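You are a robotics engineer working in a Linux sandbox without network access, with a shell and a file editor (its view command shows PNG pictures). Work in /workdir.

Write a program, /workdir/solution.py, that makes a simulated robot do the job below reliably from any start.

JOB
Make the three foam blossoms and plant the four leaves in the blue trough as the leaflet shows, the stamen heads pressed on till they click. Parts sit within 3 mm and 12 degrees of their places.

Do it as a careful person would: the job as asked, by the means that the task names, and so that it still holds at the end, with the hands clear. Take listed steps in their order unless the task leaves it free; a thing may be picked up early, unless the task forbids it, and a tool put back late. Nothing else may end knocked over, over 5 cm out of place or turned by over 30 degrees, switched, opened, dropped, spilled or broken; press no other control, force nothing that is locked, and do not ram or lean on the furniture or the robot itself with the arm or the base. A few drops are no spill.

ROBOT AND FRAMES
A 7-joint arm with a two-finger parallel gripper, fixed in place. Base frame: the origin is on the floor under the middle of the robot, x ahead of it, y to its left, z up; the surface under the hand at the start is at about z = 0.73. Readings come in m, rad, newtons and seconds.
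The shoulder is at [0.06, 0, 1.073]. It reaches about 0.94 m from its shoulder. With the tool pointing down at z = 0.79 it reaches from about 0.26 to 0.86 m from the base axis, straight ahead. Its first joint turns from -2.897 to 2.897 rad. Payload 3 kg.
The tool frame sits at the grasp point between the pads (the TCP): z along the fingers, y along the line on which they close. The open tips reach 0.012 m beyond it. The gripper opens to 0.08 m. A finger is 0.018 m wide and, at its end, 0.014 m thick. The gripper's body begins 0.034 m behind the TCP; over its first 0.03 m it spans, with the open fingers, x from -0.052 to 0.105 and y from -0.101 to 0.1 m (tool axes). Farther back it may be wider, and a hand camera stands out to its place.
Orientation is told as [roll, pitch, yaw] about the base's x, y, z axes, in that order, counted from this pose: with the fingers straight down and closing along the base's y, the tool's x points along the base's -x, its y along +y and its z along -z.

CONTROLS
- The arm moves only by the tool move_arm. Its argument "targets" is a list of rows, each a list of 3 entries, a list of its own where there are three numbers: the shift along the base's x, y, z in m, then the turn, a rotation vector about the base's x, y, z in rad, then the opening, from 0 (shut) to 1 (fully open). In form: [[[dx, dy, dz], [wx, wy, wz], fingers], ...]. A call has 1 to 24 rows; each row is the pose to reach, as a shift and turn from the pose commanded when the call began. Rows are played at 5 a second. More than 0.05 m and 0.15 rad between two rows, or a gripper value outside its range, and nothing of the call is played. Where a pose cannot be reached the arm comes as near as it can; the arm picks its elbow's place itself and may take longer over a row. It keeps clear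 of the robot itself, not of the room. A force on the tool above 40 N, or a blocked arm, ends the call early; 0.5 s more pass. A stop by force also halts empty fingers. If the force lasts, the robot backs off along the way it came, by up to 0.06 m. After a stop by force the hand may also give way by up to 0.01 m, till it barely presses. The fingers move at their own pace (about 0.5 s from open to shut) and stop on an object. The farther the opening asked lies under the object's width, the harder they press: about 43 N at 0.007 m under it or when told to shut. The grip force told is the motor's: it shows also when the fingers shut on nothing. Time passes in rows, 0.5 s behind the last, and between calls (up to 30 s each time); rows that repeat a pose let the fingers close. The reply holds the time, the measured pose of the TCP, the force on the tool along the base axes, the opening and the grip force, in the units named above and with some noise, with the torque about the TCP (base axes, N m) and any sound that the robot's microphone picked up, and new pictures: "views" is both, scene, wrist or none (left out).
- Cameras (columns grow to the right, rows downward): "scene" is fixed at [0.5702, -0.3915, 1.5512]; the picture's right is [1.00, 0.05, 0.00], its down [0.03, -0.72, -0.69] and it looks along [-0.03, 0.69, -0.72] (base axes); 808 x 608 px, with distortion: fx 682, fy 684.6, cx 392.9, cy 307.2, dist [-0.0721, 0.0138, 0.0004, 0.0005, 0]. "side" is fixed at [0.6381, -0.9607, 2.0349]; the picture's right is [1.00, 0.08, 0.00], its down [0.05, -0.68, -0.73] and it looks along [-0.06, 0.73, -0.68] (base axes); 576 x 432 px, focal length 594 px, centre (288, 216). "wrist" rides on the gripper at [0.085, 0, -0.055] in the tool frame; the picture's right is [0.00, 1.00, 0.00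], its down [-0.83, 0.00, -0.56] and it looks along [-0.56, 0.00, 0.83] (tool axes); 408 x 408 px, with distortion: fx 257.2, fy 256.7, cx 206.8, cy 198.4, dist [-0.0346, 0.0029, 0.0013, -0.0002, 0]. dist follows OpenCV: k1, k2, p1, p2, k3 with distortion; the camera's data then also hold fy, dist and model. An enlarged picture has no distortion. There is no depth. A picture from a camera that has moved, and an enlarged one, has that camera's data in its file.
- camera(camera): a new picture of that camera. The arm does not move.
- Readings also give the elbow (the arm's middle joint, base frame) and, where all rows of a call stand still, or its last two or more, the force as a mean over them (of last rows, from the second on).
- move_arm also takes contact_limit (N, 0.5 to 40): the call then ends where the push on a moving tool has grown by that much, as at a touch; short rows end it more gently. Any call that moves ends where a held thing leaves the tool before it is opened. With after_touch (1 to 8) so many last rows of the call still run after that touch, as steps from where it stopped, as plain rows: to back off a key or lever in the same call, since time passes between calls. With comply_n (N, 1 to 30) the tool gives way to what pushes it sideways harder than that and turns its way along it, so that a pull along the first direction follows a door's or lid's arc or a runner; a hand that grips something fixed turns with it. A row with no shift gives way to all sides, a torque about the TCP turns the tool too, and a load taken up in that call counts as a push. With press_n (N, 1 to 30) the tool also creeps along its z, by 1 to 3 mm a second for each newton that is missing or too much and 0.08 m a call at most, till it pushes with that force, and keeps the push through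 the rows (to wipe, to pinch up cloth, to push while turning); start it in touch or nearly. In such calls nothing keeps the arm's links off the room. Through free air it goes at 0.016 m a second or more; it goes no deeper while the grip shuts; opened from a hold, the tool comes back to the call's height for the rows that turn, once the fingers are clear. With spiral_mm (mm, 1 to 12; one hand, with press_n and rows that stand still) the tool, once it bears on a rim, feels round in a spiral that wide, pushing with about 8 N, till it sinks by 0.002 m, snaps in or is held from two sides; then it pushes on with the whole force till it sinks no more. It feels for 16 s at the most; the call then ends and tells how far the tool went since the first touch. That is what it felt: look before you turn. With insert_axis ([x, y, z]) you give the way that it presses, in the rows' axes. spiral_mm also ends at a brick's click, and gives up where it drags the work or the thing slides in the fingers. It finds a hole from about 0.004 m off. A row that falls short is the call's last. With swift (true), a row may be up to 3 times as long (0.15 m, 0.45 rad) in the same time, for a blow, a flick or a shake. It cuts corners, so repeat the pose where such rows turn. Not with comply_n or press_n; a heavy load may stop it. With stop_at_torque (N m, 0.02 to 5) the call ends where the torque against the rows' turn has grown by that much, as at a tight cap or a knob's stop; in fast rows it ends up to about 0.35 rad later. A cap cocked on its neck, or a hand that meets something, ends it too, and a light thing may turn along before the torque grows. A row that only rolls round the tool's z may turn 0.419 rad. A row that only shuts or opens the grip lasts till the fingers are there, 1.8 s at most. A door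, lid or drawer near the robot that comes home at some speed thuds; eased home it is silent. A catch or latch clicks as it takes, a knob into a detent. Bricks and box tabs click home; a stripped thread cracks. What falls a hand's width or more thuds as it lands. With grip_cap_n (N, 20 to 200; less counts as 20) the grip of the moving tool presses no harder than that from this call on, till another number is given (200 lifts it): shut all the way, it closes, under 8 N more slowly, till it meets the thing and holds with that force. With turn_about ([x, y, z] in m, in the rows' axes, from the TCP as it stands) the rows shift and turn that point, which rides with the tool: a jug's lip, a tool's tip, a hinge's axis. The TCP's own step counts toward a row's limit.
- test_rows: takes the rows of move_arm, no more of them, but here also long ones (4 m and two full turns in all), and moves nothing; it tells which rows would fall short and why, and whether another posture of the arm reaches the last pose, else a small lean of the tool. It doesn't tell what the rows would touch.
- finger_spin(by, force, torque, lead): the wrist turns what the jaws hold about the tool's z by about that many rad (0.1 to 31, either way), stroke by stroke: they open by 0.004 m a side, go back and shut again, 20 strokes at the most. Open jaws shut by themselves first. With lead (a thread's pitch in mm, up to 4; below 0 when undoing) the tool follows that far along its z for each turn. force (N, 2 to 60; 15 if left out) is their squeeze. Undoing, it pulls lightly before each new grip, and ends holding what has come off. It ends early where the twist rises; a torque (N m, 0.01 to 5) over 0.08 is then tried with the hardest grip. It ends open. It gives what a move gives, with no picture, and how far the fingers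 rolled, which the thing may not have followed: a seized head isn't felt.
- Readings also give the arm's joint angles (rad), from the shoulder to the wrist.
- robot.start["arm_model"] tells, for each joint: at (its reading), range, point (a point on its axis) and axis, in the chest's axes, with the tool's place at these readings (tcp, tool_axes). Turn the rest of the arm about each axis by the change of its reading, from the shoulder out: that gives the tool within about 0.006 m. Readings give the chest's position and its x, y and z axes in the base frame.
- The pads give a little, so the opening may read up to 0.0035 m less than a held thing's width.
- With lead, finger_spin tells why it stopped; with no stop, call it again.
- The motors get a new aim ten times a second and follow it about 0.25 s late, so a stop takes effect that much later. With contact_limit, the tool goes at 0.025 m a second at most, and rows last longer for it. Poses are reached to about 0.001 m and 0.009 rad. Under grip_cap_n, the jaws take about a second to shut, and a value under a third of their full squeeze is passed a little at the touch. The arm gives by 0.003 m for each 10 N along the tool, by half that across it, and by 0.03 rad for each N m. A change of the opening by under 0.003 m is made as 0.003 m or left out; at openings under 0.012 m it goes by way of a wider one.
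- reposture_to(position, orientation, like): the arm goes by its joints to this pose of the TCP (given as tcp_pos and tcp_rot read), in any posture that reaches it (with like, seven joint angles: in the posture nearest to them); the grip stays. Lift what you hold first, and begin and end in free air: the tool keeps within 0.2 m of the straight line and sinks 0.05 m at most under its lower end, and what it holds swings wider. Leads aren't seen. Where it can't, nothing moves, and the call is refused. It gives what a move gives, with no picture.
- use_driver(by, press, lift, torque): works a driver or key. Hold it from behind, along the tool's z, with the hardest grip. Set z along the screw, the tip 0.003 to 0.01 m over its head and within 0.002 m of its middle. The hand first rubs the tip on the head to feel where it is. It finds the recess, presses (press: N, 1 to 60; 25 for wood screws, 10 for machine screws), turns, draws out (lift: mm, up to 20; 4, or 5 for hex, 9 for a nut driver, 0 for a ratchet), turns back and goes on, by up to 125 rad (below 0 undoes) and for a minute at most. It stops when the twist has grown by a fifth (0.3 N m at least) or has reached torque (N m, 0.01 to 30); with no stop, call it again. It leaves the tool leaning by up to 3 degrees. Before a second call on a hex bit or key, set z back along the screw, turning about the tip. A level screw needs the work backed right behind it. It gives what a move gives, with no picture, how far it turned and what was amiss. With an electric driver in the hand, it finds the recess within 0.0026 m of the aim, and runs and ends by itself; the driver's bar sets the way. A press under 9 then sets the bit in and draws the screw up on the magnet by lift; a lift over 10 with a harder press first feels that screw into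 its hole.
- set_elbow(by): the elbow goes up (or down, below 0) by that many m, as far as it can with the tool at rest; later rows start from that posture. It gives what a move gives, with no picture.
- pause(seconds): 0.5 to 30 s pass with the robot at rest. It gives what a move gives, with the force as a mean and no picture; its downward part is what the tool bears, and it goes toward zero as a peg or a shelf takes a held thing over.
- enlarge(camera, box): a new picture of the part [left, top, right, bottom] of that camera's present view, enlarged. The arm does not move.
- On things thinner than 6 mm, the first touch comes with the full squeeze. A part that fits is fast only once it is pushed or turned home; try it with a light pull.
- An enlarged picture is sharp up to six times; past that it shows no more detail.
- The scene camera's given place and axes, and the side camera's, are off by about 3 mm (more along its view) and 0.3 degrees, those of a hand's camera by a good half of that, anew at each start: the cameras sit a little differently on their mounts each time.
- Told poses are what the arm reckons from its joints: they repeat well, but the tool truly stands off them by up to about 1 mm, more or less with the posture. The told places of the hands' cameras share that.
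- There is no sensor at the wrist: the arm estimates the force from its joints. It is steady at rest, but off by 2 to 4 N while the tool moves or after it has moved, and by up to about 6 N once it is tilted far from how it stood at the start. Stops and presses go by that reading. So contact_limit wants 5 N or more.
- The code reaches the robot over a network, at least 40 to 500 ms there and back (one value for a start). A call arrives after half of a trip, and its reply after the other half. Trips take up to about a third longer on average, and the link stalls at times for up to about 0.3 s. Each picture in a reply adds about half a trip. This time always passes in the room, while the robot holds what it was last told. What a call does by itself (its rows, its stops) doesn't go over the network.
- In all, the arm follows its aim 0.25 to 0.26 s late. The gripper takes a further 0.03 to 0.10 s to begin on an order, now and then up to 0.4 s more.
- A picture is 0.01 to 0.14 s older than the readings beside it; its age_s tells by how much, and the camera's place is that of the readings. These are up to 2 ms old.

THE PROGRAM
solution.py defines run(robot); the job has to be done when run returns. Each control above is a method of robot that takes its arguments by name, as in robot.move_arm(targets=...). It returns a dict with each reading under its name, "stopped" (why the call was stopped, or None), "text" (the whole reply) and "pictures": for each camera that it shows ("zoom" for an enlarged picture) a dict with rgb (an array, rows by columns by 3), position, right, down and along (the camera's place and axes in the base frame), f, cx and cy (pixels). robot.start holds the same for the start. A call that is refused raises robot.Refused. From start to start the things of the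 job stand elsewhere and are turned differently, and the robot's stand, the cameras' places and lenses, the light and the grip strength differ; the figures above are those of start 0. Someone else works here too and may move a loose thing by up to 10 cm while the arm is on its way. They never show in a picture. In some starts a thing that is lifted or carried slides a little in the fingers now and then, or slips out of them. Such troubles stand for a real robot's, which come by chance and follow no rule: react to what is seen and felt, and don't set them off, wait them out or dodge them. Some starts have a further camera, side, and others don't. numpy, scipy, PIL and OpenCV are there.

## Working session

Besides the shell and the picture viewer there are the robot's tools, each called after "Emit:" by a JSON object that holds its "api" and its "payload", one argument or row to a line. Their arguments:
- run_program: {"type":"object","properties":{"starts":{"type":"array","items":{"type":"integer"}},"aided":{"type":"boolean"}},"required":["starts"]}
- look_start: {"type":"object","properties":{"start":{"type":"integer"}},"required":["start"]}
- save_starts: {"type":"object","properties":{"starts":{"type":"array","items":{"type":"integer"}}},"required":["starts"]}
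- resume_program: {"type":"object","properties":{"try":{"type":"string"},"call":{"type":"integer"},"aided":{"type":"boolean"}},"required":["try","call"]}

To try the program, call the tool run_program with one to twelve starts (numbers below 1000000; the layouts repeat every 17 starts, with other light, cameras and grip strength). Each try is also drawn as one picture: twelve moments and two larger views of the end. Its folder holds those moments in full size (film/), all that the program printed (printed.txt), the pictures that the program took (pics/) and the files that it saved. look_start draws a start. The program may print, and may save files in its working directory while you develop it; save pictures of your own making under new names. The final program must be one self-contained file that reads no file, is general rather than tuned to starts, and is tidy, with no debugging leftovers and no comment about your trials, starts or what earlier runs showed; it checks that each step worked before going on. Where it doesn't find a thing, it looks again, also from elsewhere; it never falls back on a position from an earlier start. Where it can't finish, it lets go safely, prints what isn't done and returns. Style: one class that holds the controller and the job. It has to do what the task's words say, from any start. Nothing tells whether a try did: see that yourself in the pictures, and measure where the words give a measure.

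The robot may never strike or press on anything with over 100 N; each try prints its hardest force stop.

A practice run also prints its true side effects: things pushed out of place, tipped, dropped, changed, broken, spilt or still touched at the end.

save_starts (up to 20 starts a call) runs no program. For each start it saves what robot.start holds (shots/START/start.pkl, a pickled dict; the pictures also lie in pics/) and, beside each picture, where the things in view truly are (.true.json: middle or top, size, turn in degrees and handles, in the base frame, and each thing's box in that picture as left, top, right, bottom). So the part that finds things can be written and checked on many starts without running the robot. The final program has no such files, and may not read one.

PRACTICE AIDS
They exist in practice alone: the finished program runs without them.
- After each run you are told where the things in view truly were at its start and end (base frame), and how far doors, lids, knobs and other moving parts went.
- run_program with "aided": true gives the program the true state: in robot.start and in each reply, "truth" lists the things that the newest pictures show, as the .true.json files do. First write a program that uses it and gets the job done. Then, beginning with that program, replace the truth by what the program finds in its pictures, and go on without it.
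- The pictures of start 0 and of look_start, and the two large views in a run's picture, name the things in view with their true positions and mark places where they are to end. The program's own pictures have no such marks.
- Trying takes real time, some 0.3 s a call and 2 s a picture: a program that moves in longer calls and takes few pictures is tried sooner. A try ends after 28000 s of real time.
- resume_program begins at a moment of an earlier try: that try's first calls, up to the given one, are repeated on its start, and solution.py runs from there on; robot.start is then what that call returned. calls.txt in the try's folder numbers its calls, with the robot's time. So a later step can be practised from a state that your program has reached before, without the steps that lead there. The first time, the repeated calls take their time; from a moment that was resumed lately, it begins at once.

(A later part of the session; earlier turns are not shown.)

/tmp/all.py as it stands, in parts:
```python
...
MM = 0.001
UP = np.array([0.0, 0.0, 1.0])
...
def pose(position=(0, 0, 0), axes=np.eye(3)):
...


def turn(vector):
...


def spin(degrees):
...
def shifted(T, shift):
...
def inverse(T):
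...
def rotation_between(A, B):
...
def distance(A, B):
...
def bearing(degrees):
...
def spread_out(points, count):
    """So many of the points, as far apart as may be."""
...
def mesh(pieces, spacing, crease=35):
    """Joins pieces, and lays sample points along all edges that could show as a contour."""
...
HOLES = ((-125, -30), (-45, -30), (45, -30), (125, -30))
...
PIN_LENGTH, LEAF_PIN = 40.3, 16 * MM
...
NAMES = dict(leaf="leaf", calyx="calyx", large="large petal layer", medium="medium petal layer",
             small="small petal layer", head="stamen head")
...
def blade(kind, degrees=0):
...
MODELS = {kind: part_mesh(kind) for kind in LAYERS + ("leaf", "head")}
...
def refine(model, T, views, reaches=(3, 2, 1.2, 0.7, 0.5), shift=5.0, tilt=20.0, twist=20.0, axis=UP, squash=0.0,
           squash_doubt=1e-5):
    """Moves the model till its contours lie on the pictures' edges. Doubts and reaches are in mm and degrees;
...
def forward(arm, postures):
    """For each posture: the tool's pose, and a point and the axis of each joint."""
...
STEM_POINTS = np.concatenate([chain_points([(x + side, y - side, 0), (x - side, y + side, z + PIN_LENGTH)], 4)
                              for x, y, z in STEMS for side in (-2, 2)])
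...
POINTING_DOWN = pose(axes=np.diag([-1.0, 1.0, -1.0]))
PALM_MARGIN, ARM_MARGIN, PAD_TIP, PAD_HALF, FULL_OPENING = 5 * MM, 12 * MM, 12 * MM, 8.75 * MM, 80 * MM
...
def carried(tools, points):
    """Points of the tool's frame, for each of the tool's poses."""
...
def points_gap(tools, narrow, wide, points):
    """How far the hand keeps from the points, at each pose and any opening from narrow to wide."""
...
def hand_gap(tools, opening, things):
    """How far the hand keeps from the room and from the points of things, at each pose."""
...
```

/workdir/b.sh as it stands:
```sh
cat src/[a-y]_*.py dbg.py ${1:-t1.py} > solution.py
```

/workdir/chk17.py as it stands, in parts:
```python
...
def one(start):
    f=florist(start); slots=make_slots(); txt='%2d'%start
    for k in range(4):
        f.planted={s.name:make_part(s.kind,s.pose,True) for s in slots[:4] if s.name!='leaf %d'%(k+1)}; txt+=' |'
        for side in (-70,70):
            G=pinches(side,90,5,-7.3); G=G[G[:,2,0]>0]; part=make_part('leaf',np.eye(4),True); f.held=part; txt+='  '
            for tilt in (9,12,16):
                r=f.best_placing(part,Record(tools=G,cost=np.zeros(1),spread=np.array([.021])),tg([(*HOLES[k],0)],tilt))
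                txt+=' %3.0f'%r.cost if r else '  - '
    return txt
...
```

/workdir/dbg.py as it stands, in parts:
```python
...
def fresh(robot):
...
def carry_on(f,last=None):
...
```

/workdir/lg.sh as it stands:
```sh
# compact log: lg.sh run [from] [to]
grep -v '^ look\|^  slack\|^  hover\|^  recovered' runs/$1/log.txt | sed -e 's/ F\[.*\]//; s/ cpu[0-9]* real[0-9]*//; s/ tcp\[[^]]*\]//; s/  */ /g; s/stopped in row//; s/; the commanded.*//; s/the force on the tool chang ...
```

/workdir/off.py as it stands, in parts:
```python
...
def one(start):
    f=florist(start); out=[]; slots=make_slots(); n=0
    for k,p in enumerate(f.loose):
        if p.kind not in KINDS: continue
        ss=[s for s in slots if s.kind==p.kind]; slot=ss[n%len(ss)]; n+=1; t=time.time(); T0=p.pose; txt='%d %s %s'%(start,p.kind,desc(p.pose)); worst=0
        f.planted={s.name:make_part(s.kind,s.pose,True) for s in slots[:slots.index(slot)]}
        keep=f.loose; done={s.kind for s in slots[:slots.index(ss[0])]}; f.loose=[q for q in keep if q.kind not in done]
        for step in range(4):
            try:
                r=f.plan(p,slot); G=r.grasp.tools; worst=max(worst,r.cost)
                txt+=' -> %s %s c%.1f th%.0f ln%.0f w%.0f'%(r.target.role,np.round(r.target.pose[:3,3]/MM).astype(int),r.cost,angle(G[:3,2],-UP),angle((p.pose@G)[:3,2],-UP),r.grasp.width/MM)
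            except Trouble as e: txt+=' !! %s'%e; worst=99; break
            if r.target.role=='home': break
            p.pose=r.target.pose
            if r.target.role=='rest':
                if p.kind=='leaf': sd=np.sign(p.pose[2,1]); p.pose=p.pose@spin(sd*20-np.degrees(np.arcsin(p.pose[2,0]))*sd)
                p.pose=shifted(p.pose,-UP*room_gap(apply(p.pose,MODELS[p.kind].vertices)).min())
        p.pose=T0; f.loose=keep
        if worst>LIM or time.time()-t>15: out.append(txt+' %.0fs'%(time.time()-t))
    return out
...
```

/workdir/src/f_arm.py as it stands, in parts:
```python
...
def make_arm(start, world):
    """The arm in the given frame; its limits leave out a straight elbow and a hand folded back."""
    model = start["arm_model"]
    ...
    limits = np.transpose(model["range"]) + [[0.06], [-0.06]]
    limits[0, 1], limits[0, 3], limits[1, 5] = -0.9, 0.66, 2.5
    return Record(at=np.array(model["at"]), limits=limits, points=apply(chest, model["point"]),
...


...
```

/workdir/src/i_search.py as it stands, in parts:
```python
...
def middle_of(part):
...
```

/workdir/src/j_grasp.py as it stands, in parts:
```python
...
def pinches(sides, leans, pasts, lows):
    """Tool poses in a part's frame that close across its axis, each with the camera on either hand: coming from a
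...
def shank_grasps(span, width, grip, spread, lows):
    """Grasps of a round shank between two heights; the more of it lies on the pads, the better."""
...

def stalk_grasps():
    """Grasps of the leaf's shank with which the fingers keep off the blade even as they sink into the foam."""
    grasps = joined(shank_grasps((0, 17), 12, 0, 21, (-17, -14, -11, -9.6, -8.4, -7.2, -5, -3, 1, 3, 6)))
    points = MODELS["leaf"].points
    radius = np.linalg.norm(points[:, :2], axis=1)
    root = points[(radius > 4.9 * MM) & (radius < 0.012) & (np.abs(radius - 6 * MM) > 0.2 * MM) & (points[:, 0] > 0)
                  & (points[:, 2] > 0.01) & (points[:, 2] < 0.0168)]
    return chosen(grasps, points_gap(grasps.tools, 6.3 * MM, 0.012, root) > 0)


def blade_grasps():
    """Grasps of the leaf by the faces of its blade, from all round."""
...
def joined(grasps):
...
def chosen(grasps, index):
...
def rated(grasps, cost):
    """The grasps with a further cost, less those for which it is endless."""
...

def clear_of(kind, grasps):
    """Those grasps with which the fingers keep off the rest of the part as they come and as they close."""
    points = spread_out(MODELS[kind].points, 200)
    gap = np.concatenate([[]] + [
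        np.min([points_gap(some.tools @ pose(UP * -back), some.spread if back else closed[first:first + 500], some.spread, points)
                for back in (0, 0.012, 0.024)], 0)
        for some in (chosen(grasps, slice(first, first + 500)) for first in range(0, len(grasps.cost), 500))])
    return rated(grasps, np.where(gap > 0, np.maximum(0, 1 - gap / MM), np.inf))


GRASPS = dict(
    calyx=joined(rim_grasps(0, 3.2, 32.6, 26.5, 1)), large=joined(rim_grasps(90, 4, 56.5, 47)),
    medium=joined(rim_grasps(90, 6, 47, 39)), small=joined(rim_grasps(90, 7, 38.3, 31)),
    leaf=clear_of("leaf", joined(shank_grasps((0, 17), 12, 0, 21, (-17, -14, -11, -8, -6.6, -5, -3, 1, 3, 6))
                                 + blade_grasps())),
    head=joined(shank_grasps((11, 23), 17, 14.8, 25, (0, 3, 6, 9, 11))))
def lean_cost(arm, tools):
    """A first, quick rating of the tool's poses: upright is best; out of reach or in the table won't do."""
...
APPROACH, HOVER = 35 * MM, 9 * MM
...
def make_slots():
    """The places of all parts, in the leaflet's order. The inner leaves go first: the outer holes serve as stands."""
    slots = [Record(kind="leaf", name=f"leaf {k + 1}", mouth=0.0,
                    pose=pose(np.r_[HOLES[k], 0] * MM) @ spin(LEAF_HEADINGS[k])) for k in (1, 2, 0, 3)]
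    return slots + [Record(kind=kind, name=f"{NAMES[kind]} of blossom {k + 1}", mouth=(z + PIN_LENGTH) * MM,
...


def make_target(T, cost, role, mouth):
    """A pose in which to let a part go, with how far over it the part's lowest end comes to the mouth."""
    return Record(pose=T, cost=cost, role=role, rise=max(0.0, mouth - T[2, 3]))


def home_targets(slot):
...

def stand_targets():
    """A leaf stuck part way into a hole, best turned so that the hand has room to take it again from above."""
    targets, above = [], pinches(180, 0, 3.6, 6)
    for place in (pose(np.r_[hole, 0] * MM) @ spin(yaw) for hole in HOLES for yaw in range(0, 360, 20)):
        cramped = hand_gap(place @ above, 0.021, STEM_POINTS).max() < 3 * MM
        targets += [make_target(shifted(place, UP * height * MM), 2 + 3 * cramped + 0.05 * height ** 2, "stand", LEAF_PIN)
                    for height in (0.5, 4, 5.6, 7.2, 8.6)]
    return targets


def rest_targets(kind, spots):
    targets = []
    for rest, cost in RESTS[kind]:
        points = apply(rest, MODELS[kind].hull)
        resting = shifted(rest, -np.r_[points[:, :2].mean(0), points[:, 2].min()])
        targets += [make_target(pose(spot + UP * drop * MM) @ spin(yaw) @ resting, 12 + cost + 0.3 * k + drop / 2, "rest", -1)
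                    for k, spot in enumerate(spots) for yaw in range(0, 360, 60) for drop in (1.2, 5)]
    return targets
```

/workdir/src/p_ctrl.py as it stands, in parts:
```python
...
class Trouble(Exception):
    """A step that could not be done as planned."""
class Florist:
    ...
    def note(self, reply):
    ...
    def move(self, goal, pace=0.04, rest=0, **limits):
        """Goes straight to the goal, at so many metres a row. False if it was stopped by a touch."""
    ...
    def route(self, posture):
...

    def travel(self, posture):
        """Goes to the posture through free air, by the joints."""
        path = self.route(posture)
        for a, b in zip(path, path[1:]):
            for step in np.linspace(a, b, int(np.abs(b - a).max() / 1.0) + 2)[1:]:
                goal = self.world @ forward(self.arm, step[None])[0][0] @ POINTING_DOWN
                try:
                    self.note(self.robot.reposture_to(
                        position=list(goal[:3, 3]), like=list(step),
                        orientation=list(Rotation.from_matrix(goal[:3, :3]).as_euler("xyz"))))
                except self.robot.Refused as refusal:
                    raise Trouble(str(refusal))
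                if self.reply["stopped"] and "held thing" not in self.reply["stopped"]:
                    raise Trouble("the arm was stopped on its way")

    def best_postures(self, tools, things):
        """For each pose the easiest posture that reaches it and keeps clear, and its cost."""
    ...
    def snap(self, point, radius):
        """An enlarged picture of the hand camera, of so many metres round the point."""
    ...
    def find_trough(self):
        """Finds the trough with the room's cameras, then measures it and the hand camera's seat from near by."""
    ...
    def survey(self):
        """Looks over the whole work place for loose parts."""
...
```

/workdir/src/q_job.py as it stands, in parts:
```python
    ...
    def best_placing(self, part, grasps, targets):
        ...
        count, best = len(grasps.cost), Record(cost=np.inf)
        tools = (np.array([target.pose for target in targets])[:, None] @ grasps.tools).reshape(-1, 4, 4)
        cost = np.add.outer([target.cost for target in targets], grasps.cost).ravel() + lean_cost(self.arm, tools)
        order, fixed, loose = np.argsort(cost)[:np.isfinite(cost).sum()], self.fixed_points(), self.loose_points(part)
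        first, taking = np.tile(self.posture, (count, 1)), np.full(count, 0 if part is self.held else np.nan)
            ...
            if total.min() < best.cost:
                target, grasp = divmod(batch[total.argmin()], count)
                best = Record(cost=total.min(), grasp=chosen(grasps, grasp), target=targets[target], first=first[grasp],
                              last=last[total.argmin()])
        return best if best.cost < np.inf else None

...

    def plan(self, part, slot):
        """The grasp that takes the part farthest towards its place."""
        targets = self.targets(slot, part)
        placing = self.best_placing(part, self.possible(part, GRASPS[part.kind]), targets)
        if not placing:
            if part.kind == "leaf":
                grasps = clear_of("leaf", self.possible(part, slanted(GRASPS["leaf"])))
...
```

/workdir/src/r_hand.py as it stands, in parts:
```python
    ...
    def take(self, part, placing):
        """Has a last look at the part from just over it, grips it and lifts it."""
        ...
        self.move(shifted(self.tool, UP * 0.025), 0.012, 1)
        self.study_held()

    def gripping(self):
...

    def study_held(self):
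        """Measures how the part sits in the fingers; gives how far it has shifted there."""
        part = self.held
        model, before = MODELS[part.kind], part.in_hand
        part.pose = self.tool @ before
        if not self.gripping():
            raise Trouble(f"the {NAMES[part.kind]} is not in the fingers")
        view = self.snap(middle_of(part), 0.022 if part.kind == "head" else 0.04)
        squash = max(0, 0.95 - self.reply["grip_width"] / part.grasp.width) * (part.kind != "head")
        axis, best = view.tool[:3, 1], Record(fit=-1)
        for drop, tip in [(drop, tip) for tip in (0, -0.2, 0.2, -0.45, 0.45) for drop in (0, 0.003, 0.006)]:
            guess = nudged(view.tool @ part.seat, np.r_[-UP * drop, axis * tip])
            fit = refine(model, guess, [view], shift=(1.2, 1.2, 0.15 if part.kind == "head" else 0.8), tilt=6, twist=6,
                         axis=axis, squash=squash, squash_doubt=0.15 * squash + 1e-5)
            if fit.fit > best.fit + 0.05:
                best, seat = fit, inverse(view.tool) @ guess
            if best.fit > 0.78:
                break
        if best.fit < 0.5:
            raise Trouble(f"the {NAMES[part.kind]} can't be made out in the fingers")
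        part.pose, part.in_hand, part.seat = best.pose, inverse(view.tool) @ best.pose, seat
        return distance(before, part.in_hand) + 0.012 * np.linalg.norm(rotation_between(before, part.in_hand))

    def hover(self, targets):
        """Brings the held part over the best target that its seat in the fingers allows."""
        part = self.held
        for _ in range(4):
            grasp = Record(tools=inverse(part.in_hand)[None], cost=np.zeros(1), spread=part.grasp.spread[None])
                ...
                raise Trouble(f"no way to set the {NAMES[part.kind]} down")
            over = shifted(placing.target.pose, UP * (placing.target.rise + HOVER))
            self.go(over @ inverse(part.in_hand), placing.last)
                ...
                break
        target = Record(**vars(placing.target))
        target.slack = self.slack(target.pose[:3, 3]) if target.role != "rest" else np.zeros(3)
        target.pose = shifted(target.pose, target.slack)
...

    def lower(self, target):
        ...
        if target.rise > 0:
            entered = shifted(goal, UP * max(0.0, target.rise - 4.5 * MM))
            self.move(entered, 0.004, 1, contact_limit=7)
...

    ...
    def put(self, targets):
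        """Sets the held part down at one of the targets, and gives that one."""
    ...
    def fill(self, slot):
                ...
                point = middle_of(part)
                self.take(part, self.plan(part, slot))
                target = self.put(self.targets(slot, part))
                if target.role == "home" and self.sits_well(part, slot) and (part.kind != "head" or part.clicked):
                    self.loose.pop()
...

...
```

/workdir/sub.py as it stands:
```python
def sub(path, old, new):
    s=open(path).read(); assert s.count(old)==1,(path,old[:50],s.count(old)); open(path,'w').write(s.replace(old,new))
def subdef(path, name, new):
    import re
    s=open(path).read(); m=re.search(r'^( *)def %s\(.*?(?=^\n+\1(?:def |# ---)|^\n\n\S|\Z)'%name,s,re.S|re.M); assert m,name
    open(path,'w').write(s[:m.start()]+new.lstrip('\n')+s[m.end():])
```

```bash
cd /workdir && python - <<'E'
from sub import *
subdef('src/j_grasp.py','stalk_grasps','''
def stalk_grasps():
    """Grasps of the leaf's shank with which the fingers keep off the blade even as they sink into the foam."""
    grasps = joined(shank_grasps((0, 17), 12, 0, 21, (-17, -14, -11, -9.6, -8.4, -7.2, -5, -3, 1, 3, 6)))
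    points = mesh([blade("leaf")], 1).points
    root = points[np.abs(points[:, 0] - 7.5 * MM) < 2.6 * MM]
    return [chosen(grasps, points_gap(grasps.tools, 6.3 * MM, 0.012, root) > 0)]
''')
subdef('src/j_grasp.py','clear_of','''
def clear_of(kind, grasps):
    """Those grasps with which the fingers keep off the rest of the part as they come and as they close."""
    points, gaps = spread_out(MODELS[kind].points, 200), [[]]
    for first in range(0, len(grasps.cost), 500):
        some = chosen(grasps, slice(first, first + 500))
        closed = np.maximum(some.width + 2 * MM, 5.5 * MM)
        gaps.append(np.min([points_gap(some.tools @ pose(UP * -back), some.spread if back else closed, some.spread, points)
                            for back in (0, 0.012, 0.024)], 0))
    gap = np.concatenate(gaps)
    return rated(grasps, np.where(gap > 0, np.maximum(0, 1 - gap / MM), np.inf))
''')
sub('src/j_grasp.py','''joined(shank_grasps((0, 17), 12, 0, 21, (-17, -14, -11, -8, -6.6, -5, -3, 1, 3, 6))
                                 + blade_grasps())),''','''joined(stalk_grasps() + blade_grasps())),''')
sub('src/j_grasp.py','''in the leaflet's order. The inner leaves go first: the outer holes serve as stands."""''','''in the leaflet's order. The left leaf is the last, as its hole is the best stand."""''')
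sub('src/j_grasp.py','for k in (1, 2, 0, 3)]','for k in (3, 2, 1, 0)]')
subdef('src/j_grasp.py','stand_targets','''
def stand_targets():
    """A leaf stuck into a hole, if need be leaning; best turned so that it can be taken again from above."""
    targets, above = [], pinches(180, 0, 3.6, 6)
    for place in (pose(np.r_[hole, 0] * MM) @ spin(yaw) for hole in HOLES for yaw in range(0, 360, 20)):
        cramped = hand_gap(place @ above, 0.021, STEM_POINTS).max() < 3 * MM
        targets += [make_target(place @ turn(bearing(side * 110 + 90) * np.radians(tilt)),
                                2 + 3 * cramped + (tilt / 10) ** 2, "stand", LEAF_PIN)
                    for tilt, side in [(0, 1)] + [(tilt, side) for tilt in (5, 9, 12, 16) for side in (-1, 1)]]
    return targets


def stand_lifts(targets, tools):
    """For each pair of a target and a grasp, how far a leaf must stay out of a stand for the pads to clear the soil."""
    tips = np.array([(side * PAD_HALF, aside * 0.017, PAD_TIP) for side in (-1, 1) for aside in (-1, 1)])
    lifts = np.maximum(0.5 * MM, MM - carried(tools, tips)[..., 2].min(1)).reshape(len(targets), -1)
    return (lifts * np.array([[target.role == "stand"] for target in targets])).ravel()
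''')
subdef('src/j_grasp.py','make_target','''
def make_target(T, cost, role, mouth):
    """A pose in which to let a part go, the way out from there, and how far along it the part comes to the mouth."""
    return Record(pose=T, cost=cost, role=role, rise=max(0.0, mouth - T[2, 3]), way=UP if role == "rest" else T[:3, 2])
''')
sub('src/j_grasp.py','@ resting, 12 + cost','@ resting, 15 + cost')
sub('src/q_job.py','''        cost = np.add.outer([target.cost for target in targets], grasps.cost).ravel() + lean_cost(self.arm, tools)
''','''        lifts = stand_lifts(targets, tools)
        tools[:, :3, 3] += lifts[:, None] * np.repeat([target.way for target in targets], count, 0)
        cost = np.add.outer([target.cost for target in targets], grasps.cost).ravel() + lean_cost(self.arm, tools)
        cost += np.where(lifts < 0.0105, 0.04 * (lifts / MM) ** 2, np.inf)
''')
sub('src/q_job.py','''                target, grasp = divmod(batch[total.argmin()], count)
                best = Record(cost=total.min(), grasp=chosen(grasps, grasp), target=targets[target], first=first[grasp],
                              last=last[total.argmin()])
''','''                pair = batch[total.argmin()]
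                target, grasp = Record(**vars(targets[pair // count])), pair % count
                target.pose, target.rise = shifted(target.pose, target.way * lifts[pair]), target.rise - lifts[pair]
                best = Record(cost=total.min(), grasp=chosen(grasps, grasp), target=target, first=first[grasp],
                              last=last[total.argmin()])
''')
sub('src/r_hand.py','over = shifted(placing.target.pose, UP * (placing.target.rise + HOVER))','over = shifted(placing.target.pose, placing.target.way * (placing.target.rise + HOVER))')
sub('src/r_hand.py','target = Record(**vars(placing.target))\n','target = placing.target\n')
sub('src/r_hand.py','entered = shifted(goal, UP * max','entered = shifted(goal, target.way * max')
sub('src/f_arm.py','limits[0, 1], limits[0, 3], limits[1, 5] = -0.9, 0.66, 2.5','limits[0, 1], limits[0, 3], limits[:, 5] = -0.9, 0.66, (0.1, 2.5)')
sub('src/f_arm.py','a straight elbow and a hand folded back','a straight elbow, a straight wrist and a hand folded back')
E
sed -i 's/for tilt in (9,12,16)/for tilt in (12,16)/; s/for k in range(4):/for k in (0,):/' chk17.py
export OMP_NUM_THREADS=1 OPENBLAS_NUM_THREADS=1; python chk17.py | paste - - -; time python off.py leaf 0 0 1 12 16
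```

```text
 0 |     2   2     2   2	 1 |     2   2     2   2	 2 |     2   2     2   2
 3 |     2   2     2   2	 4 |     2   2     2   2	 5 |     2   2     2   2
 6 |    13   2    15   2	 7 |     2   2     2   2	 8 |     2   2     3   2
 9 |     2   2     2   2	10 |     2   2     2   2	11 |     2   2     2   2
12 |     2   2     2   2	13 |     2   2     2   2	14 |     2   2     5   2
15 |     2   2     2   2	16 |     2   2     2   2	
{'calyx': 840, 'large': 840, 'medium': 840, 'small': 840, 'leaf': 13502, 'head': 21096}
0 leaf xyz[ 248. -196.  -25.] yaw-74 tilt172 -> rest [-238 -112  -23] c21.1 th160 ln21 w12 -> stand [-124  -30    8] c8.9 th80 ln30 w12 -> home [125 -30   0] c0.9 th0 ln9 w12 10s
0 leaf xyz[ 192. -220.  -40.] yaw-19 tilt90 -> stand [-124  -30    8] c8.6 th80 ln10 w12 -> home [ 45 -30   0] c1.9 th0 ln9 w12 2s
0 leaf xyz[ 405. -190.  -40.] yaw90 tilt90 -> stand [-124  -30    8] c8.7 th80 ln10 w12 -> home [-45 -30   0] c1.5 th0 ln9 w12 2s
0 leaf xyz[234.  66. -34.] yaw109 tilt90 -> rest [-266 -104  -32] c17.8 th94 ln31 w2 -> stand [-124  -30    8] c8.5 th80 ln10 w12 -> home [-125  -30    0] c1.1 th0 ln9 w12 2s
1 leaf xyz[179.  33. -26.] yaw-29 tilt27 -> home [125 -30   0] c1.2 th0 ln27 w12 1s
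1 leaf xyz[333. 148. -27.] yaw-174 tilt160 -> rest [ 258 -152  -27] c20.3 th120 ln46 w12 -> stand [-124  -30    8] c8.2 th80 ln10 w12 -> home [ 45 -30   0] c1.5 th0 ln5 w12 2s
1 leaf xyz[ 294. -219.  -41.] yaw88 tilt90 -> stand [-125  -29    9] c9.0 th80 ln10 w12 -> home [-45 -30   0] c1.3 th0 ln5 w12 2s
1 leaf xyz[ 441. -172.  -41.] yaw123 tilt90 -> stand [-124  -30    8] c8.7 th80 ln10 w12 -> home [-125  -30    0] c1.1 th0 ln5 w12 1s
12 leaf xyz[179.  79. -21.] yaw-45 tilt25 -> home [125 -30   0] c1.1 th0 ln25 w12 1s
12 leaf xyz[ 221. -119.  -22.] yaw-156 tilt30 -> stand [-125  -30    0] c4.2 th20 ln11 w12 -> home [ 45 -30   0] c1.5 th0 ln0 w12 2s
12 leaf xyz[328.  95. -31.] yaw168 tilt91 -> stand [-125  -29    8] c8.2 th80 ln11 w12 -> home [-45 -30   0] c1.3 th0 ln5 w12 1s
12 leaf xyz[417. -13. -40.] yaw-75 tilt90 -> stand [-124  -30    8] c8.0 th80 ln10 w12 -> home [-125  -30    0] c1.1 th0 ln5 w12 1s
16 leaf xyz[224.  46. -25.] yaw-171 tilt31 -> home [125 -30   0] c2.2 th0 ln31 w12 1s
16 leaf xyz[ 222. -137.  -23.] yaw-163 tilt29 -> home [ 45 -30   0] c2.7 th0 ln29 w12 1s
16 leaf xyz[278.  96. -33.] yaw34 tilt91 -> stand [-124  -30    9] c9.4 th70 ln21 w12 -> home [-45 -30   0] c1.5 th0 ln9 w12 2s
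16 leaf xyz[ 389. -162.  -38.] yaw-151 tilt72 -> stand [-125  -30    9] c8.6 th70 ln8 w12 -> home [-125  -30    0] c1.1 th0 ln0 w12 2s
real	0m19.996s
user	0m31.283s
sys	0m3.741s
```

```bash
cd /workdir && python - <<'E'
from sub import *
subdef('src/r_hand.py','study_held','''
    def study_held(self):
        """Measures how the part sits in the fingers; gives how far it has shifted there."""
        part = self.held
        model, before, leaf = MODELS[part.kind], part.in_hand, part.kind == "leaf"
        part.pose = self.tool @ before
        if not self.gripping():
            raise Trouble(f"the {NAMES[part.kind]} is not in the fingers")
        view = self.snap(middle_of(part), 0.022 if part.kind == "head" else 0.04)
        squash = max(0, 0.93 - self.reply["grip_width"] / part.grasp.width) * (part.kind != "head")
        doubt = (2, 2, 2) if leaf else (1.2, 1.2, 0.15 if part.kind == "head" else 0.8)
        best = Record(fit=-1)
        for drop, tip in [(drop, tip) for drop in (0, 3, 6, 10, -3) for tip in (0, -0.2, 0.2, -0.45, 0.45)]:
            guess = shifted(view.tool @ turn([0, tip, 0]) @ part.seat, -UP * drop * MM)
            fit = Record(pose=guess)
            for _ in range(1 + leaf):
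                fit = refine(model, fit.pose, [view], shift=doubt, tilt=6, twist=6, axis=view.tool[:3, 1], squash=squash,
                             squash_doubt=0.1 * squash + 1e-5)
            if fit.fit > best.fit + (0.01 if leaf else 0.05):
                best, seat = fit, inverse(view.tool) @ (fit.pose if leaf else guess)
            if best.fit > (0.86 if leaf else 0.78):
                break
        if best.fit < 0.5:
            raise Trouble(f"the {NAMES[part.kind]} can't be made out in the fingers")
        part.pose, part.in_hand, part.seat = best.pose, inverse(view.tool) @ best.pose, seat
        return distance(before, part.in_hand) + 0.012 * np.linalg.norm(rotation_between(before, part.in_hand))
''')
subdef('src/p_ctrl.py','travel','''
    def travel(self, posture):
        """Goes to the posture through free air, by the joints where the robot will, else in short straight moves."""
        path = self.route(posture)
        steps = [step for a, b in zip(path, path[1:]) for step in np.linspace(a, b, int(np.abs(b - a).max() / 1.0) + 2)[1:]]
        for step in steps:
            goal = self.world @ forward(self.arm, step[None])[0][0] @ POINTING_DOWN
            try:
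                self.note(self.robot.reposture_to(position=list(goal[:3, 3]), like=list(step),
                                                  orientation=list(Rotation.from_matrix(goal[:3, :3]).as_euler("xyz"))))
                free = not self.reply["stopped"] or "held thing" in self.reply["stopped"]
            except self.robot.Refused:
                free = all(self.move(tool) for tool in forward(self.arm, np.linspace(self.posture, step, 5)[1:])[0])
            if not free:
                raise Trouble("the arm was stopped on its way")
''')
sub('src/r_hand.py','''                self.take(part, self.plan(part, slot))
                target = self.put(self.targets(slot, part))
''','''                targets = self.targets(slot, part)
                self.take(part, self.plan(part, targets))
                target = self.put(targets)
''')
sub('src/q_job.py','''    def plan(self, part, slot):
        """The grasp that takes the part farthest towards its place."""
        targets = self.targets(slot, part)
''','''    def plan(self, part, targets):
        """The grasp that takes the part farthest towards its place."""
''')
sub('off.py','r=f.plan(p,slot)','r=f.plan(p,f.targets(slot,p))')
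E
cat > t1.py <<'E'
def run(robot):
    f=fresh(robot); f.find_trough(); f.survey(); carry_on(f,4)
E
sh b.sh
```

```text
(no output)
```

Emit:
{"api": "run_program", "payload": {
  "starts": [0,1,12,16]
}}

```text
start 0: the program crashed; ended at 1842 s after 1242 calls; force stops 0; side effects: none; picture: runs/030_start0/film.png
truly, at the start (base frame, m): calyx middle [0.358, 0.471, 0.742], turned -120.0 degrees; large petal layer middle [0.419, 0.75, 0.742], turned -120.0 degrees; medium petal layer middle [0.287, 0.539, 0.743], turned 120.0 degrees; small petal layer middle [0.478, 0.445, 0.744], turned -141.0 degrees; calyx middle [0.43, 0.472, 0.742], turned 124.0 degrees; large petal layer middle [0.295, 0.694, 0.742], turned 26.0 degrees; medium petal layer middle [0.392, 0.619, 0.743], turned -11.0 degrees; small petal layer middle [0.52, 0.397, 0.744], turned 140.0 degrees; calyx middle [0.583, 0.597, 0.742], turned 15.0 degrees; large petal layer middle [0.332, 0.806, 0.736], turned -136.0 degrees; medium petal layer middle [0.459, 0.667, 0.743], turned -138.0 degrees; small petal layer middle [0.585, 0.33, 0.744], turned 55.0 degrees; leaf pick middle [0.596, 0.127, 0.744], turned -65.0 degrees; leaf pick middle [0.783, 0.033, 0.745], turned 45.0 degrees; leaf pick middle [0.636, 0.105, 0.749], turned -119.0 degrees; leaf pick middle [0.838, 0.341, 0.751], turned 64.0 degrees
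truly, at the end (base frame, m): calyx middle [0.358, 0.471, 0.742], turned -120.0 degrees; large petal layer middle [0.419, 0.75, 0.742], turned -120.0 degrees; medium petal layer middle [0.287, 0.539, 0.743], turned 120.0 degrees; small petal layer middle [0.478, 0.445, 0.744], turned -141.0 degrees; calyx middle [0.43, 0.472, 0.742], turned 124.0 degrees; large petal layer middle [0.295, 0.694, 0.742], turned 26.0 degrees; medium petal layer middle [0.392, 0.619, 0.743], turned -11.0 degrees; small petal layer middle [0.52, 0.397, 0.744], turned 140.0 degrees; calyx middle [0.583, 0.597, 0.742], turned 15.0 degrees; large petal layer middle [0.332, 0.806, 0.736], turned -136.0 degrees; medium petal layer middle [0.459, 0.667, 0.743], turned -138.0 degrees; small petal layer middle [0.585, 0.33, 0.744], turned 55.0 degrees; leaf pick middle [0.596, 0.127, 0.744], turned -65.0 degrees; leaf pick middle [0.683, 0.309, 0.779], turned -78.0 degrees; leaf pick middle [0.714, 0.171, 0.751], turned 43.0 degrees; leaf pick middle [0.262, 0.642, 0.751], turned 113.0 degrees
Traceback (most recent call last):
  File "solution.py", line 1767, in run
    f=fresh(robot); f.find_trough(); f.survey(); carry_on(f,4)
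                                                 ~~~~~~~~^^^^^
  File "solution.py", line 1765, in carry_on
    if slot.name not in f.planted: f.fill(slot)
                                   ~~~~~~^^^^^^
  File "solution.py", line 1672, in fill
    raise Trouble(f"the {slot.name} could not be put in place")
<run_path>.Trouble: the leaf 3 could not be put in place

start 1: the program crashed; ended at 1597 s after 1235 calls; force stops 0; side effects: none; picture: runs/030_start1/film.png
truly, at the start (base frame, m): calyx middle [0.326, 0.41, 0.742], turned 12.0 degrees; large petal layer middle [0.19, 0.544, 0.742], turned -45.0 degrees; medium petal layer middle [0.24, 0.477, 0.743], turned -63.0 degrees; small petal layer middle [0.367, 0.335, 0.744], turned 9.0 degrees; calyx middle [0.424, 0.537, 0.742], turned -71.0 degrees; large petal layer middle [0.174, 0.669, 0.736], turned 41.0 degrees; medium petal layer middle [0.321, 0.549, 0.743], turned -11.0 degrees; small petal layer middle [0.432, 0.289, 0.744], turned -2.0 degrees; calyx middle [0.649, 0.378, 0.742], turned -117.0 degrees; large petal layer middle [0.263, 0.754, 0.736], turned 100.0 degrees; medium petal layer middle [0.418, 0.654, 0.743], turned -35.0 degrees; small petal layer middle [0.512, 0.24, 0.744], turned -44.0 degrees; leaf pick middle [0.697, 0.246, 0.744], turned -74.0 degrees; leaf pick middle [0.741, -0.04, 0.745], turned 78.0 degrees; leaf pick middle [0.614, 0.02, 0.748], turned 43.0 degrees; leaf pick middle [0.861, 0.256, 0.751], turned 141.0 degrees
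truly, at the end (base frame, m): calyx middle [0.326, 0.41, 0.742], turned 12.0 degrees; large petal layer middle [0.19, 0.544, 0.742], turned -45.0 degrees; medium petal layer middle [0.24, 0.477, 0.743], turned -63.0 degrees; small petal layer middle [0.367, 0.335, 0.744], turned 9.0 degrees; calyx middle [0.424, 0.537, 0.742], turned -71.0 degrees; large petal layer middle [0.174, 0.669, 0.736], turned 41.0 degrees; medium petal layer middle [0.324, 0.549, 0.743], turned -2.0 degrees; small petal layer middle [0.432, 0.289, 0.744], turned -2.0 degrees; calyx middle [0.649, 0.378, 0.742], turned -117.0 degrees; large petal layer middle [0.263, 0.754, 0.736], turned 100.0 degrees; medium petal layer middle [0.418, 0.654, 0.743], turned -35.0 degrees; small petal layer middle [0.512, 0.241, 0.744], turned -44.0 degrees; leaf pick middle [0.609, 0.236, 0.779], turned -83.0 degrees; leaf pick middle [0.315, 0.618, 0.751], turned 16.0 degrees; leaf pick middle [0.728, 0.208, 0.751], turned 135.0 degrees; leaf pick middle [0.635, 0.058, 0.751], turned -74.0 degrees
Traceback (most recent call last):
  File "solution.py", line 1767, in run
    f=fresh(robot); f.find_trough(); f.survey(); carry_on(f,4)
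                                                 ~~~~~~~~^^^^^
  File "solution.py", line 1765, in carry_on
    if slot.name not in f.planted: f.fill(slot)
                                   ~~~~~~^^^^^^
  File "solution.py", line 1672, in fill
    raise Trouble(f"the {slot.name} could not be put in place")
<run_path>.Trouble: the leaf 3 could not be put in place

start 12: the program crashed; ended at 1558 s after 1246 calls; force stops 0; side effects: blossom leaf is still touched; picture: runs/030_start12/film.png
truly, at the start (base frame, m): calyx middle [0.135, 0.528, 0.742], turned -45.0 degrees; large petal layer middle [0.009, 0.779, 0.736], turned -48.0 degrees; medium petal layer middle [0.036, 0.566, 0.743], turned 22.0 degrees; small petal layer middle [0.181, 0.567, 0.744], turned 112.0 degrees; calyx middle [0.391, 0.613, 0.742], turned -54.0 degrees; large petal layer middle [0.081, 0.718, 0.742], turned -20.0 degrees; medium petal layer middle [0.085, 0.471, 0.739], turned 90.0 degrees; small petal layer middle [0.238, 0.451, 0.744], turned 32.0 degrees; calyx middle [0.429, 0.573, 0.742], turned -148.0 degrees; large petal layer middle [-0.016, 0.66, 0.742], turned 3.0 degrees; medium petal layer middle [0.117, 0.613, 0.743], turned -137.0 degrees; small petal layer middle [0.335, 0.34, 0.744], turned 178.0 degrees; leaf pick middle [0.655, 0.333, 0.751], turned 123.0 degrees; leaf pick middle [0.414, 0.244, 0.743], turned 159.0 degrees; leaf pick middle [0.545, 0.381, 0.746], turned -91.0 degrees; leaf pick middle [0.634, 0.155, 0.745], turned -120.0 degrees
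truly, at the end (base frame, m): calyx middle [0.135, 0.529, 0.742], turned -45.0 degrees; large petal layer middle [0.009, 0.779, 0.736], turned -48.0 degrees; medium petal layer middle [0.036, 0.566, 0.743], turned 22.0 degrees; small petal layer middle [0.181, 0.567, 0.744], turned 112.0 degrees; calyx middle [0.391, 0.613, 0.742], turned -54.0 degrees; large petal layer middle [0.081, 0.718, 0.742], turned -20.0 degrees; medium petal layer middle [0.085, 0.471, 0.739], turned 90.0 degrees; small petal layer middle [0.238, 0.451, 0.744], turned 32.0 degrees; calyx middle [0.429, 0.573, 0.742], turned -148.0 degrees; large petal layer middle [-0.016, 0.66, 0.742], turned 3.0 degrees; medium petal layer middle [0.117, 0.613, 0.743], turned -137.0 degrees; small petal layer middle [0.335, 0.34, 0.744], turned 178.0 degrees; leaf pick middle [0.209, 0.532, 0.798], turned 149.0 degrees; leaf pick middle [0.395, 0.326, 0.779], turned -68.0 degrees; leaf pick middle [0.545, 0.381, 0.746], turned -91.0 degrees; leaf pick middle [0.19, 0.681, 0.751], turned 47.0 degrees
Traceback (most recent call last):
  File "solution.py", line 1767, in run
    f=fresh(robot); f.find_trough(); f.survey(); carry_on(f,4)
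                                                 ~~~~~~~~^^^^^
  File "solution.py", line 1765, in carry_on
    if slot.name not in f.planted: f.fill(slot)
                                   ~~~~~~^^^^^^
  File "solution.py", line 1672, in fill
    raise Trouble(f"the {slot.name} could not be put in place")
<run_path>.Trouble: the leaf 3 could not be put in place

start 16: the program crashed; ended at 1306 s after 989 calls; force stops 0; side effects: none; picture: runs/030_start16/film.png
truly, at the start (base frame, m): calyx middle [0.349, 0.468, 0.742], turned 81.0 degrees; large petal layer middle [0.2, 0.485, 0.742], turned 137.0 degrees; medium petal layer middle [0.326, 0.686, 0.743], turned -30.0 degrees; small petal layer middle [0.334, 0.355, 0.744], turned -162.0 degrees; calyx middle [0.401, 0.53, 0.742], turned 1.0 degrees; large petal layer middle [0.137, 0.53, 0.742], turned 140.0 degrees; medium petal layer middle [0.138, 0.417, 0.739], turned 89.0 degrees; small petal layer middle [0.416, 0.261, 0.744], turned 88.0 degrees; calyx middle [0.636, 0.335, 0.742], turned 102.0 degrees; large petal layer middle [0.171, 0.652, 0.736], turned 23.0 degrees; medium petal layer middle [0.405, 0.644, 0.738], turned -154.0 degrees; small petal layer middle [0.482, 0.217, 0.744], turned -94.0 degrees; leaf pick middle [0.544, 0.092, 0.743], turned 152.0 degrees; leaf pick middle [0.644, -0.044, 0.745], turned 163.0 degrees; leaf pick middle [0.676, 0.224, 0.743], turned 144.0 degrees; leaf pick middle [0.789, 0.198, 0.751], turned -11.0 degrees
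truly, at the end (base frame, m): calyx middle [0.349, 0.467, 0.742], turned 81.0 degrees; large petal layer middle [0.2, 0.485, 0.742], turned 137.0 degrees; medium petal layer middle [0.326, 0.685, 0.743], turned -30.0 degrees; small petal layer middle [0.334, 0.355, 0.744], turned -161.0 degrees; calyx middle [0.401, 0.53, 0.742], turned 2.0 degrees; large petal layer middle [0.137, 0.53, 0.742], turned 140.0 degrees; medium petal layer middle [0.138, 0.417, 0.739], turned 89.0 degrees; small petal layer middle [0.417, 0.26, 0.744], turned 88.0 degrees; calyx middle [0.636, 0.335, 0.742], turned 102.0 degrees; large petal layer middle [0.171, 0.652, 0.736], turned 23.0 degrees; medium petal layer middle [0.405, 0.644, 0.738], turned -154.0 degrees; small petal layer middle [0.482, 0.217, 0.744], turned -94.0 degrees; leaf pick middle [0.368, 0.376, 0.779], turned -146.0 degrees; leaf pick middle [0.671, 0.074, 0.751], turned -104.0 degrees; leaf pick middle [0.586, 0.2, 0.779], turned -63.0 degrees; leaf pick middle [0.28, 0.637, 0.751], turned 24.0 degrees
Traceback (most recent call last):
  File "solution.py", line 1767, in run
    f=fresh(robot); f.find_trough(); f.survey(); carry_on(f,4)
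                                                 ~~~~~~~~^^^^^
  File "solution.py", line 1765, in carry_on
    if slot.name not in f.planted: f.fill(slot)
                                   ~~~~~~^^^^^^
  File "solution.py", line 1672, in fill
    raise Trouble(f"the {slot.name} could not be put in place")
<run_path>.Trouble: the leaf 3 could not be put in place
```

```bash
cd /workdir && sh lg.sh 030_start1 3 75
```

```text
== leaf 4 #88 ln34 w79.9 g0.0
 plan 0.5s xyz[178.3 34.7 -25.1] yaw-29.1 tilt27.1 -> home xyz[125. -30. 0.] yaw-35.0 tilt0.0 c1.3 G [-5.4 0. 18. ] th0 ln27 w12
 held moved0.4 [-4.9 0. 18.2] xyz[177.9 35.3 19.4] yaw-29.2 tilt27.2 fit0.88 n2 sq0.38 d014 #111 ln27 w6.5 g18.3
 held moved0.2 [-5.1 0. 18.3] xyz[125.1 -30.7 25.1] yaw-35.0 tilt0.1 fit0.92 n2 sq0.38 d015 #116 ln0 w6.5 g18.1
 held moved0.5 [-4.7 0. 18.1] xyz[124.6 -29.8 12.2] yaw-35.0 tilt0.1 fit0.90 n2 sq0.38 d016 #122 ln0 w6.5 g18.5
 lower True #123 ln0 w6.5 g17.7
 SITS d0.8 a5.2 xyz[125.4 -30.3 0.6] yaw-36.1 tilt5.2 fit0.97 n6 sq-0.00 d017
== leaf 3 #126 ln0 w20.5 g0.0
 plan 1.3s xyz[ 294.4 -216.8 -40.2] yaw87.9 tilt89.9 -> stand xyz[-125. -29.3 8.5] yaw-160.1 tilt5.0 c9.1 G [4.3 7.4 3.5] th80 ln10 w12
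 held moved1.3 [-1.5 0. 9.1] xyz[ 294.4 -216.5 4.9] yaw88.0 tilt90.2 fit0.98 n2 sq0.38 d020 #154 ln10 w6.2 g18.6
 held moved0.7 [-1.1 0. 8.8] xyz[-125.2 -28.3 25.3] yaw-160.6 tilt5.1 fit0.96 n2 sq0.38 d021 #161 ln76 w6.2 g19.4
 held moved0.7 [-0.8 0. 8.3] xyz[-125. -28.9 12.3] yaw-160.5 tilt5.6 fit0.95 n2 sq0.39 d022 #168 ln76 w6.2 g19.5
 lower True #169 ln76 w6.2 g18.6
== leaf 3 #171 ln76 w21.3 g0.0
 plan 0.3s xyz[-126.5 -36.2 0.7] yaw-164.2 tilt5.8 -> home xyz[ 45. -30. 0.] yaw-75.0 tilt0.0 c1.3 G [-6.5 1.1 13. ] th0 ln6 w12
 held moved1.9 [-7.6 0.1 12.8] xyz[-127.2 -36.8 45.2] yaw-168.0 tilt3.5 fit0.87 n2 sq0.37 d025 #194 ln6 w6.7 g19.9
 held moved0.5 [-7.3 0.1 12.6] xyz[ 44.2 -29.7 24.6] yaw-74.3 tilt0.1 fit0.94 n2 sq0.37 d026 #200 ln3 w6.7 g19.8
 stop 206  5: touch
 held moved0.2 [-7.4 0.1 12.5] xyz[ 44.9 -30. 24.8] yaw-74.5 tilt0.4 fit0.94 n2 sq0.38 d027 #208 ln3 w6.7 g19.7
 lower False #208 ln3 w6.7 g19.7
 held moved0.3 [-7.2 0.1 12.4] xyz[ 44.6 -29.8 26. ] yaw-74.8 tilt0.2 fit0.94 n2 sq0.38 d028 #211 ln3 w6.7 g19.5
 stop 215  5: touch
 held moved0.2 [-7.2 0. 12.4] xyz[ 44.9 -30. 25.4] yaw-74.7 tilt0.1 fit0.94 n2 sq0.38 d029 #217 ln3 w6.7 g20.2
 lower False #217 ln3 w6.7 g20.2
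 held moved0.2 [-7.3 0.1 12.4] xyz[-125.4 -30.1 25.4] yaw-79.7 tilt0.7 fit0.95 n2 sq0.38 d030 #222 ln3 w6.7 g20.0
 stop 227  5: touch
 held moved0.1 [-7.2 0.1 12.3] xyz[-125.2 -30.4 25.2] yaw-79.7 tilt0.1 fit0.94 n2 sq0.38 d031 #229 ln3 w6.7 g19.9
 lower False #229 ln3 w6.7 g19.9
 held moved0.1 [-7.3 0.1 12.4] xyz[-124.7 -29.5 25. ] yaw-80.1 tilt0.1 fit0.95 n2 sq0.38 d032 #232 ln3 w6.7 g20.1
 stop 238  5: touch
 held moved0.3 [-7.3 0.1 12.2] xyz[-125.4 -31.6 25.3] yaw-79.1 tilt0.9 fit0.95 n2 sq0.38 d033 #240 ln3 w6.7 g19.3
 lower False #240 ln3 w6.7 g19.3
== leaf 3 #253 ln34 w20.8 g0.1
 plan 0.3s xyz[333. 149.3 -26.2] yaw-174.0 tilt159.9 -> rest xyz[ 286.5 -124.4 -27.3] yaw120.0 tilt90.0 c20.3 G [-0. -6.8 -0.9] th120 ln46 w12
 held moved3.4 [2.9 0. 5.8] xyz[333.3 148.7 19.4] yaw-174.8 tilt160.4 fit0.87 n42 sq0.41 d037 #278 ln46 w6.2 g23.9
 held moved0.4 [3.2 0. 5.7] xyz[ 257.6 -132.3 -18.6] yaw-0.3 tilt90.0 fit0.86 n50 sq0.40 d038 #285 ln31 w5.9 g23.8
 lower True #290 ln31 w5.9 g23.6
== leaf 3 #292 ln31 w21.1 g0.0
 plan 0.9s xyz[ 255.7 -132.4 -33.8] yaw0.9 tilt90.5 -> stand xyz[-124.4 -29.6 8.3] yaw-79.9 tilt5.0 c8.1 G [ 2.9 -8. 3.5] th80 ln11 w12
 held moved1.0 [-2.2 0.2 9.3] xyz[ 255.7 -132.7 10.9] yaw2.9 tilt90.6 fit0.91 n2 sq0.39 d041 #318 ln11 w6.5 g18.4
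 held moved1.6 [-1.9 0.1 9. ] xyz[-123. -28.4 24.5] yaw-76.8 tilt9.8 fit0.87 n2 sq0.39 d042 #325 ln75 w6.5 g18.7
 stop 331  4: touch
 held moved0.4 [-1.7 0.1 8.7] xyz[-123.6 -28.7 25.6] yaw-79.8 tilt5.0 fit0.89 n2 sq0.39 d043 #333 ln80 w6.5 g18.5
 lower False #333 ln80 w6.5 g18.5
 held moved0.4 [-1.7 0.1 8.9] xyz[-121. -28. 24.4] yaw-79.1 tilt8.6 fit0.95 n2 sq0.39 d044 #336 ln76 w6.5 g18.6
 stop 342  4: touch
 held moved0.2 [-1.7 0.1 9. ] xyz[-121.4 -28. 24.6] yaw-79.4 tilt9.0 fit0.96 n2 sq0.39 d045 #344 ln75 w6.5 g18.7
 lower False #344 ln75 w6.5 g18.7
 held moved0.1 [-1.7 0. 9. ] xyz[-121.6 -28. 24.6] yaw-79.4 tilt9.3 fit0.95 n2 sq0.39 d046 #347 ln75 w6.5 g19.1
 stop 350  5: touch
 held moved0.1 [-1.7 0.1 9. ] xyz[-121.7 -28.4 24. ] yaw-79.7 tilt8.8 fit0.96 n2 sq0.39 d047 #352 ln76 w6.5 g18.2
 lower False #352 ln76 w6.5 g18.2
 held moved0.2 [-1.8 0.1 9.1] xyz[-121.8 -28.4 25.1] yaw-79.6 tilt8.8 fit0.95 n2 sq0.39 d048 #355 ln75 w6.5 g19.2
 stop 361  5: touch
 held moved0.2 [-1.7 0.1 9.1] xyz[-122.7 -27. 24. ] yaw-79.7 tilt9.4 fit0.95 n2 sq0.39 d049 #363 ln75 w6.5 g18.3
 lower False #363 ln75 w6.5 g18.3
== leaf 3 #378 ln34 w21.3 g0.0
 plan 0.5s xyz[ 268.5 -136. -34.2] yaw177.3 tilt77.6 -> stand xyz[-124.4 -29.6 8.5] yaw-79.9 tilt5.0 c7.8 G [ 1.5 -8.4 3.5] th80 ln3 w12
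 held moved1.4 [-2.8 -0.1 9.4] xyz[ 268.6 -135.9 10. ] yaw176.8 tilt78.6 fit0.95 n2 sq0.37 d053 #399 ln3 w6.5 g20.5
 held moved1.5 [-3.1 -0.3 10.3] xyz[-123. -29.1 24.4] yaw-78.9 tilt3.1 fit0.93 n2 sq0.36 d054 #405 ln76 w6.5 g20.7
 stop 409  5: touch
 held moved0.4 [-3.2 -0.2 10.5] xyz[-122.4 -28.9 24.2] yaw-80.3 tilt5.1 fit0.91 n2 sq0.36 d055 #411 ln74 w6.5 g20.4
 lower False #411 ln74 w6.5 g20.4
 held moved0.1 [-3.3 -0.2 10.5] xyz[-123.3 -29.6 24.9] yaw-79.9 tilt5.0 fit0.91 n2 sq0.36 d056 #414 ln74 w6.5 g20.4
 stop 418  5: touch
 held moved0.6 [-3.5 -0.2 10.9] xyz[-122.9 -28.4 23.9] yaw-79.7 tilt4.4 fit0.93 n2 sq0.36 d057 #420 ln74 w6.5 g20.5
 lower False #420 ln74 w6.5 g20.5
 held moved0.2 [-3.5 -0.2 10.8] xyz[-123.4 -28.7 24. ] yaw-80.2 tilt5.4 fit0.92 n2 sq0.36 d058 #423 ln73 w6.5 g20.2
 stop 428  5: touch
 held moved0.2 [-3.6 -0.2 10.9] xyz[-123. -28.7 24.6] yaw-79.7 tilt4.6 fit0.92 n2 sq0.36 d059 #430 ln74 w6.5 g20.0
 lower False #430 ln74 w6.5 g20.0
 held moved0.1 [-3.6 -0.2 10.9] xyz[-123.4 -29.4 25.2] yaw-80.1 tilt5.2 fit0.93 n2 sq0.36 d060 #433 ln73 w6.5 g20.9
 stop 436  5: touch
```

```bash
cd /workdir && grep -n "" runs/030_start1/log.txt | sed -n '26,48p' | cut -c1-210; sed -n '201,208p' runs/030_start1/calls.txt | cut -c1-260; cd runs/030_start1; python ../../mont.py ../../v/a.png 4 1.0 d022.jpg d023.jpg d024.jpg d026.jpg
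```

```text
26:  held moved0.5 [-7.3  0.1 12.6] xyz[ 44.2 -29.7  24.6] yaw-74.3 tilt0.1 fit0.94 n2 sq0.37 d026 #200 t287 tcp[ 42.9 -23.1  37.6] ln3 w6.7 g19.8 F[-1.8  0.8  0.8]
27:  slack [0. 0. 0.] fit0.32
28:  hover home xyz[ 45. -30.   0.] yaw-75.0 tilt0.0
29:    stop 206 stopped in row 5: the force on the tool changed by as much as was asked; the commanded pos
30:  held moved0.2 [-7.4  0.1 12.5] xyz[ 44.9 -30.   24.8] yaw-74.5 tilt0.4 fit0.94 n2 sq0.38 d027 #208 t294 tcp[ 44.  -23.4  37.3] ln3 w6.7 g19.7 F[-1.2  1.9 -1.7]
31:  lower False #208 t294 tcp[ 44.  -23.4  37.3] ln3 w6.7 g19.7 F[-1.2  1.9 -1.7]
32:  held moved0.3 [-7.2  0.1 12.4] xyz[ 44.6 -29.8  26. ] yaw-74.8 tilt0.2 fit0.94 n2 sq0.38 d028 #211 t297 tcp[ 43.1 -23.2  38.7] ln3 w6.7 g19.5 F[-1.6  1.2 -1. ]
33:  slack [ 0. -0.  0.] fit0.32
34:  hover home xyz[ 45. -30.   0.] yaw-75.0 tilt0.0
35:    stop 215 stopped in row 5: the force on the tool changed by as much as was asked; the commanded pos
36:  held moved0.2 [-7.2  0.  12.4] xyz[ 44.9 -30.   25.4] yaw-74.7 tilt0.1 fit0.94 n2 sq0.38 d029 #217 t303 tcp[ 43.9 -23.6  38.3] ln3 w6.7 g20.2 F[-1.8  1.3  0.9]
37:  lower False #217 t303 tcp[ 43.9 -23.6  38.3] ln3 w6.7 g20.2 F[-1.8  1.3  0.9]
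38:  held moved0.2 [-7.3  0.1 12.4] xyz[-125.4  -30.1   25.4] yaw-79.7 tilt0.7 fit0.95 n2 sq0.38 d030 #222 t310 tcp[-125.8  -23.4   38. ] ln3 w6.7 g20.0 F[-2.6  0.8 -0.4]
39:  slack [-0. -0.  0.] fit0.37
40:  hover stand xyz[-125.   -30.     0.8] yaw-80.0 tilt0.0
41:    stop 227 stopped in row 5: the force on the tool changed by as much as was asked; the commanded pos
42:  held moved0.1 [-7.2  0.1 12.3] xyz[-125.2  -30.4   25.2] yaw-79.7 tilt0.1 fit0.94 n2 sq0.38 d031 #229 t317 tcp[-125.4  -24.    37.9] ln3 w6.7 g19.9 F[-0.4  0.2  1. ]
43:  lower False #229 t317 tcp[-125.4  -24.    37.9] ln3 w6.7 g19.9 F[-0.4  0.2  1. ]
44:  held moved0.1 [-7.3  0.1 12.4] xyz[-124.7  -29.5   25. ] yaw-80.1 tilt0.1 fit0.95 n2 sq0.38 d032 #232 t319 tcp[-124.9  -23.1   37.8] ln3 w6.7 g20.1 F[-1.1  0.2  0.3]
45:  slack [-0. -0.  0.] fit0.36
46:  hover stand xyz[-125.   -30.     0.8] yaw-80.0 tilt0.0
47:    stop 238 stopped in row 5: the force on the tool changed by as much as was asked; the commanded pos
48:  held moved0.3 [-7.3  0.1 12.2] xyz[-125.4  -31.6   25.3] yaw-79.1 tilt0.9 fit0.95 n2 sq0.38 d033 #240 t327 tcp[-125.2  -24.9   37.9] ln3 w6.7 g19.3 F[-0.6  1.5 -0.8]
201 287.1 s enlarge
202 288.4 s move_arm
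203 289.4 s move_arm
204 290.5 s move_arm
205 291.6 s move_arm
206 293.2 s move_arm
207 294.5 s move_arm
208 294.7 s enlarge
```

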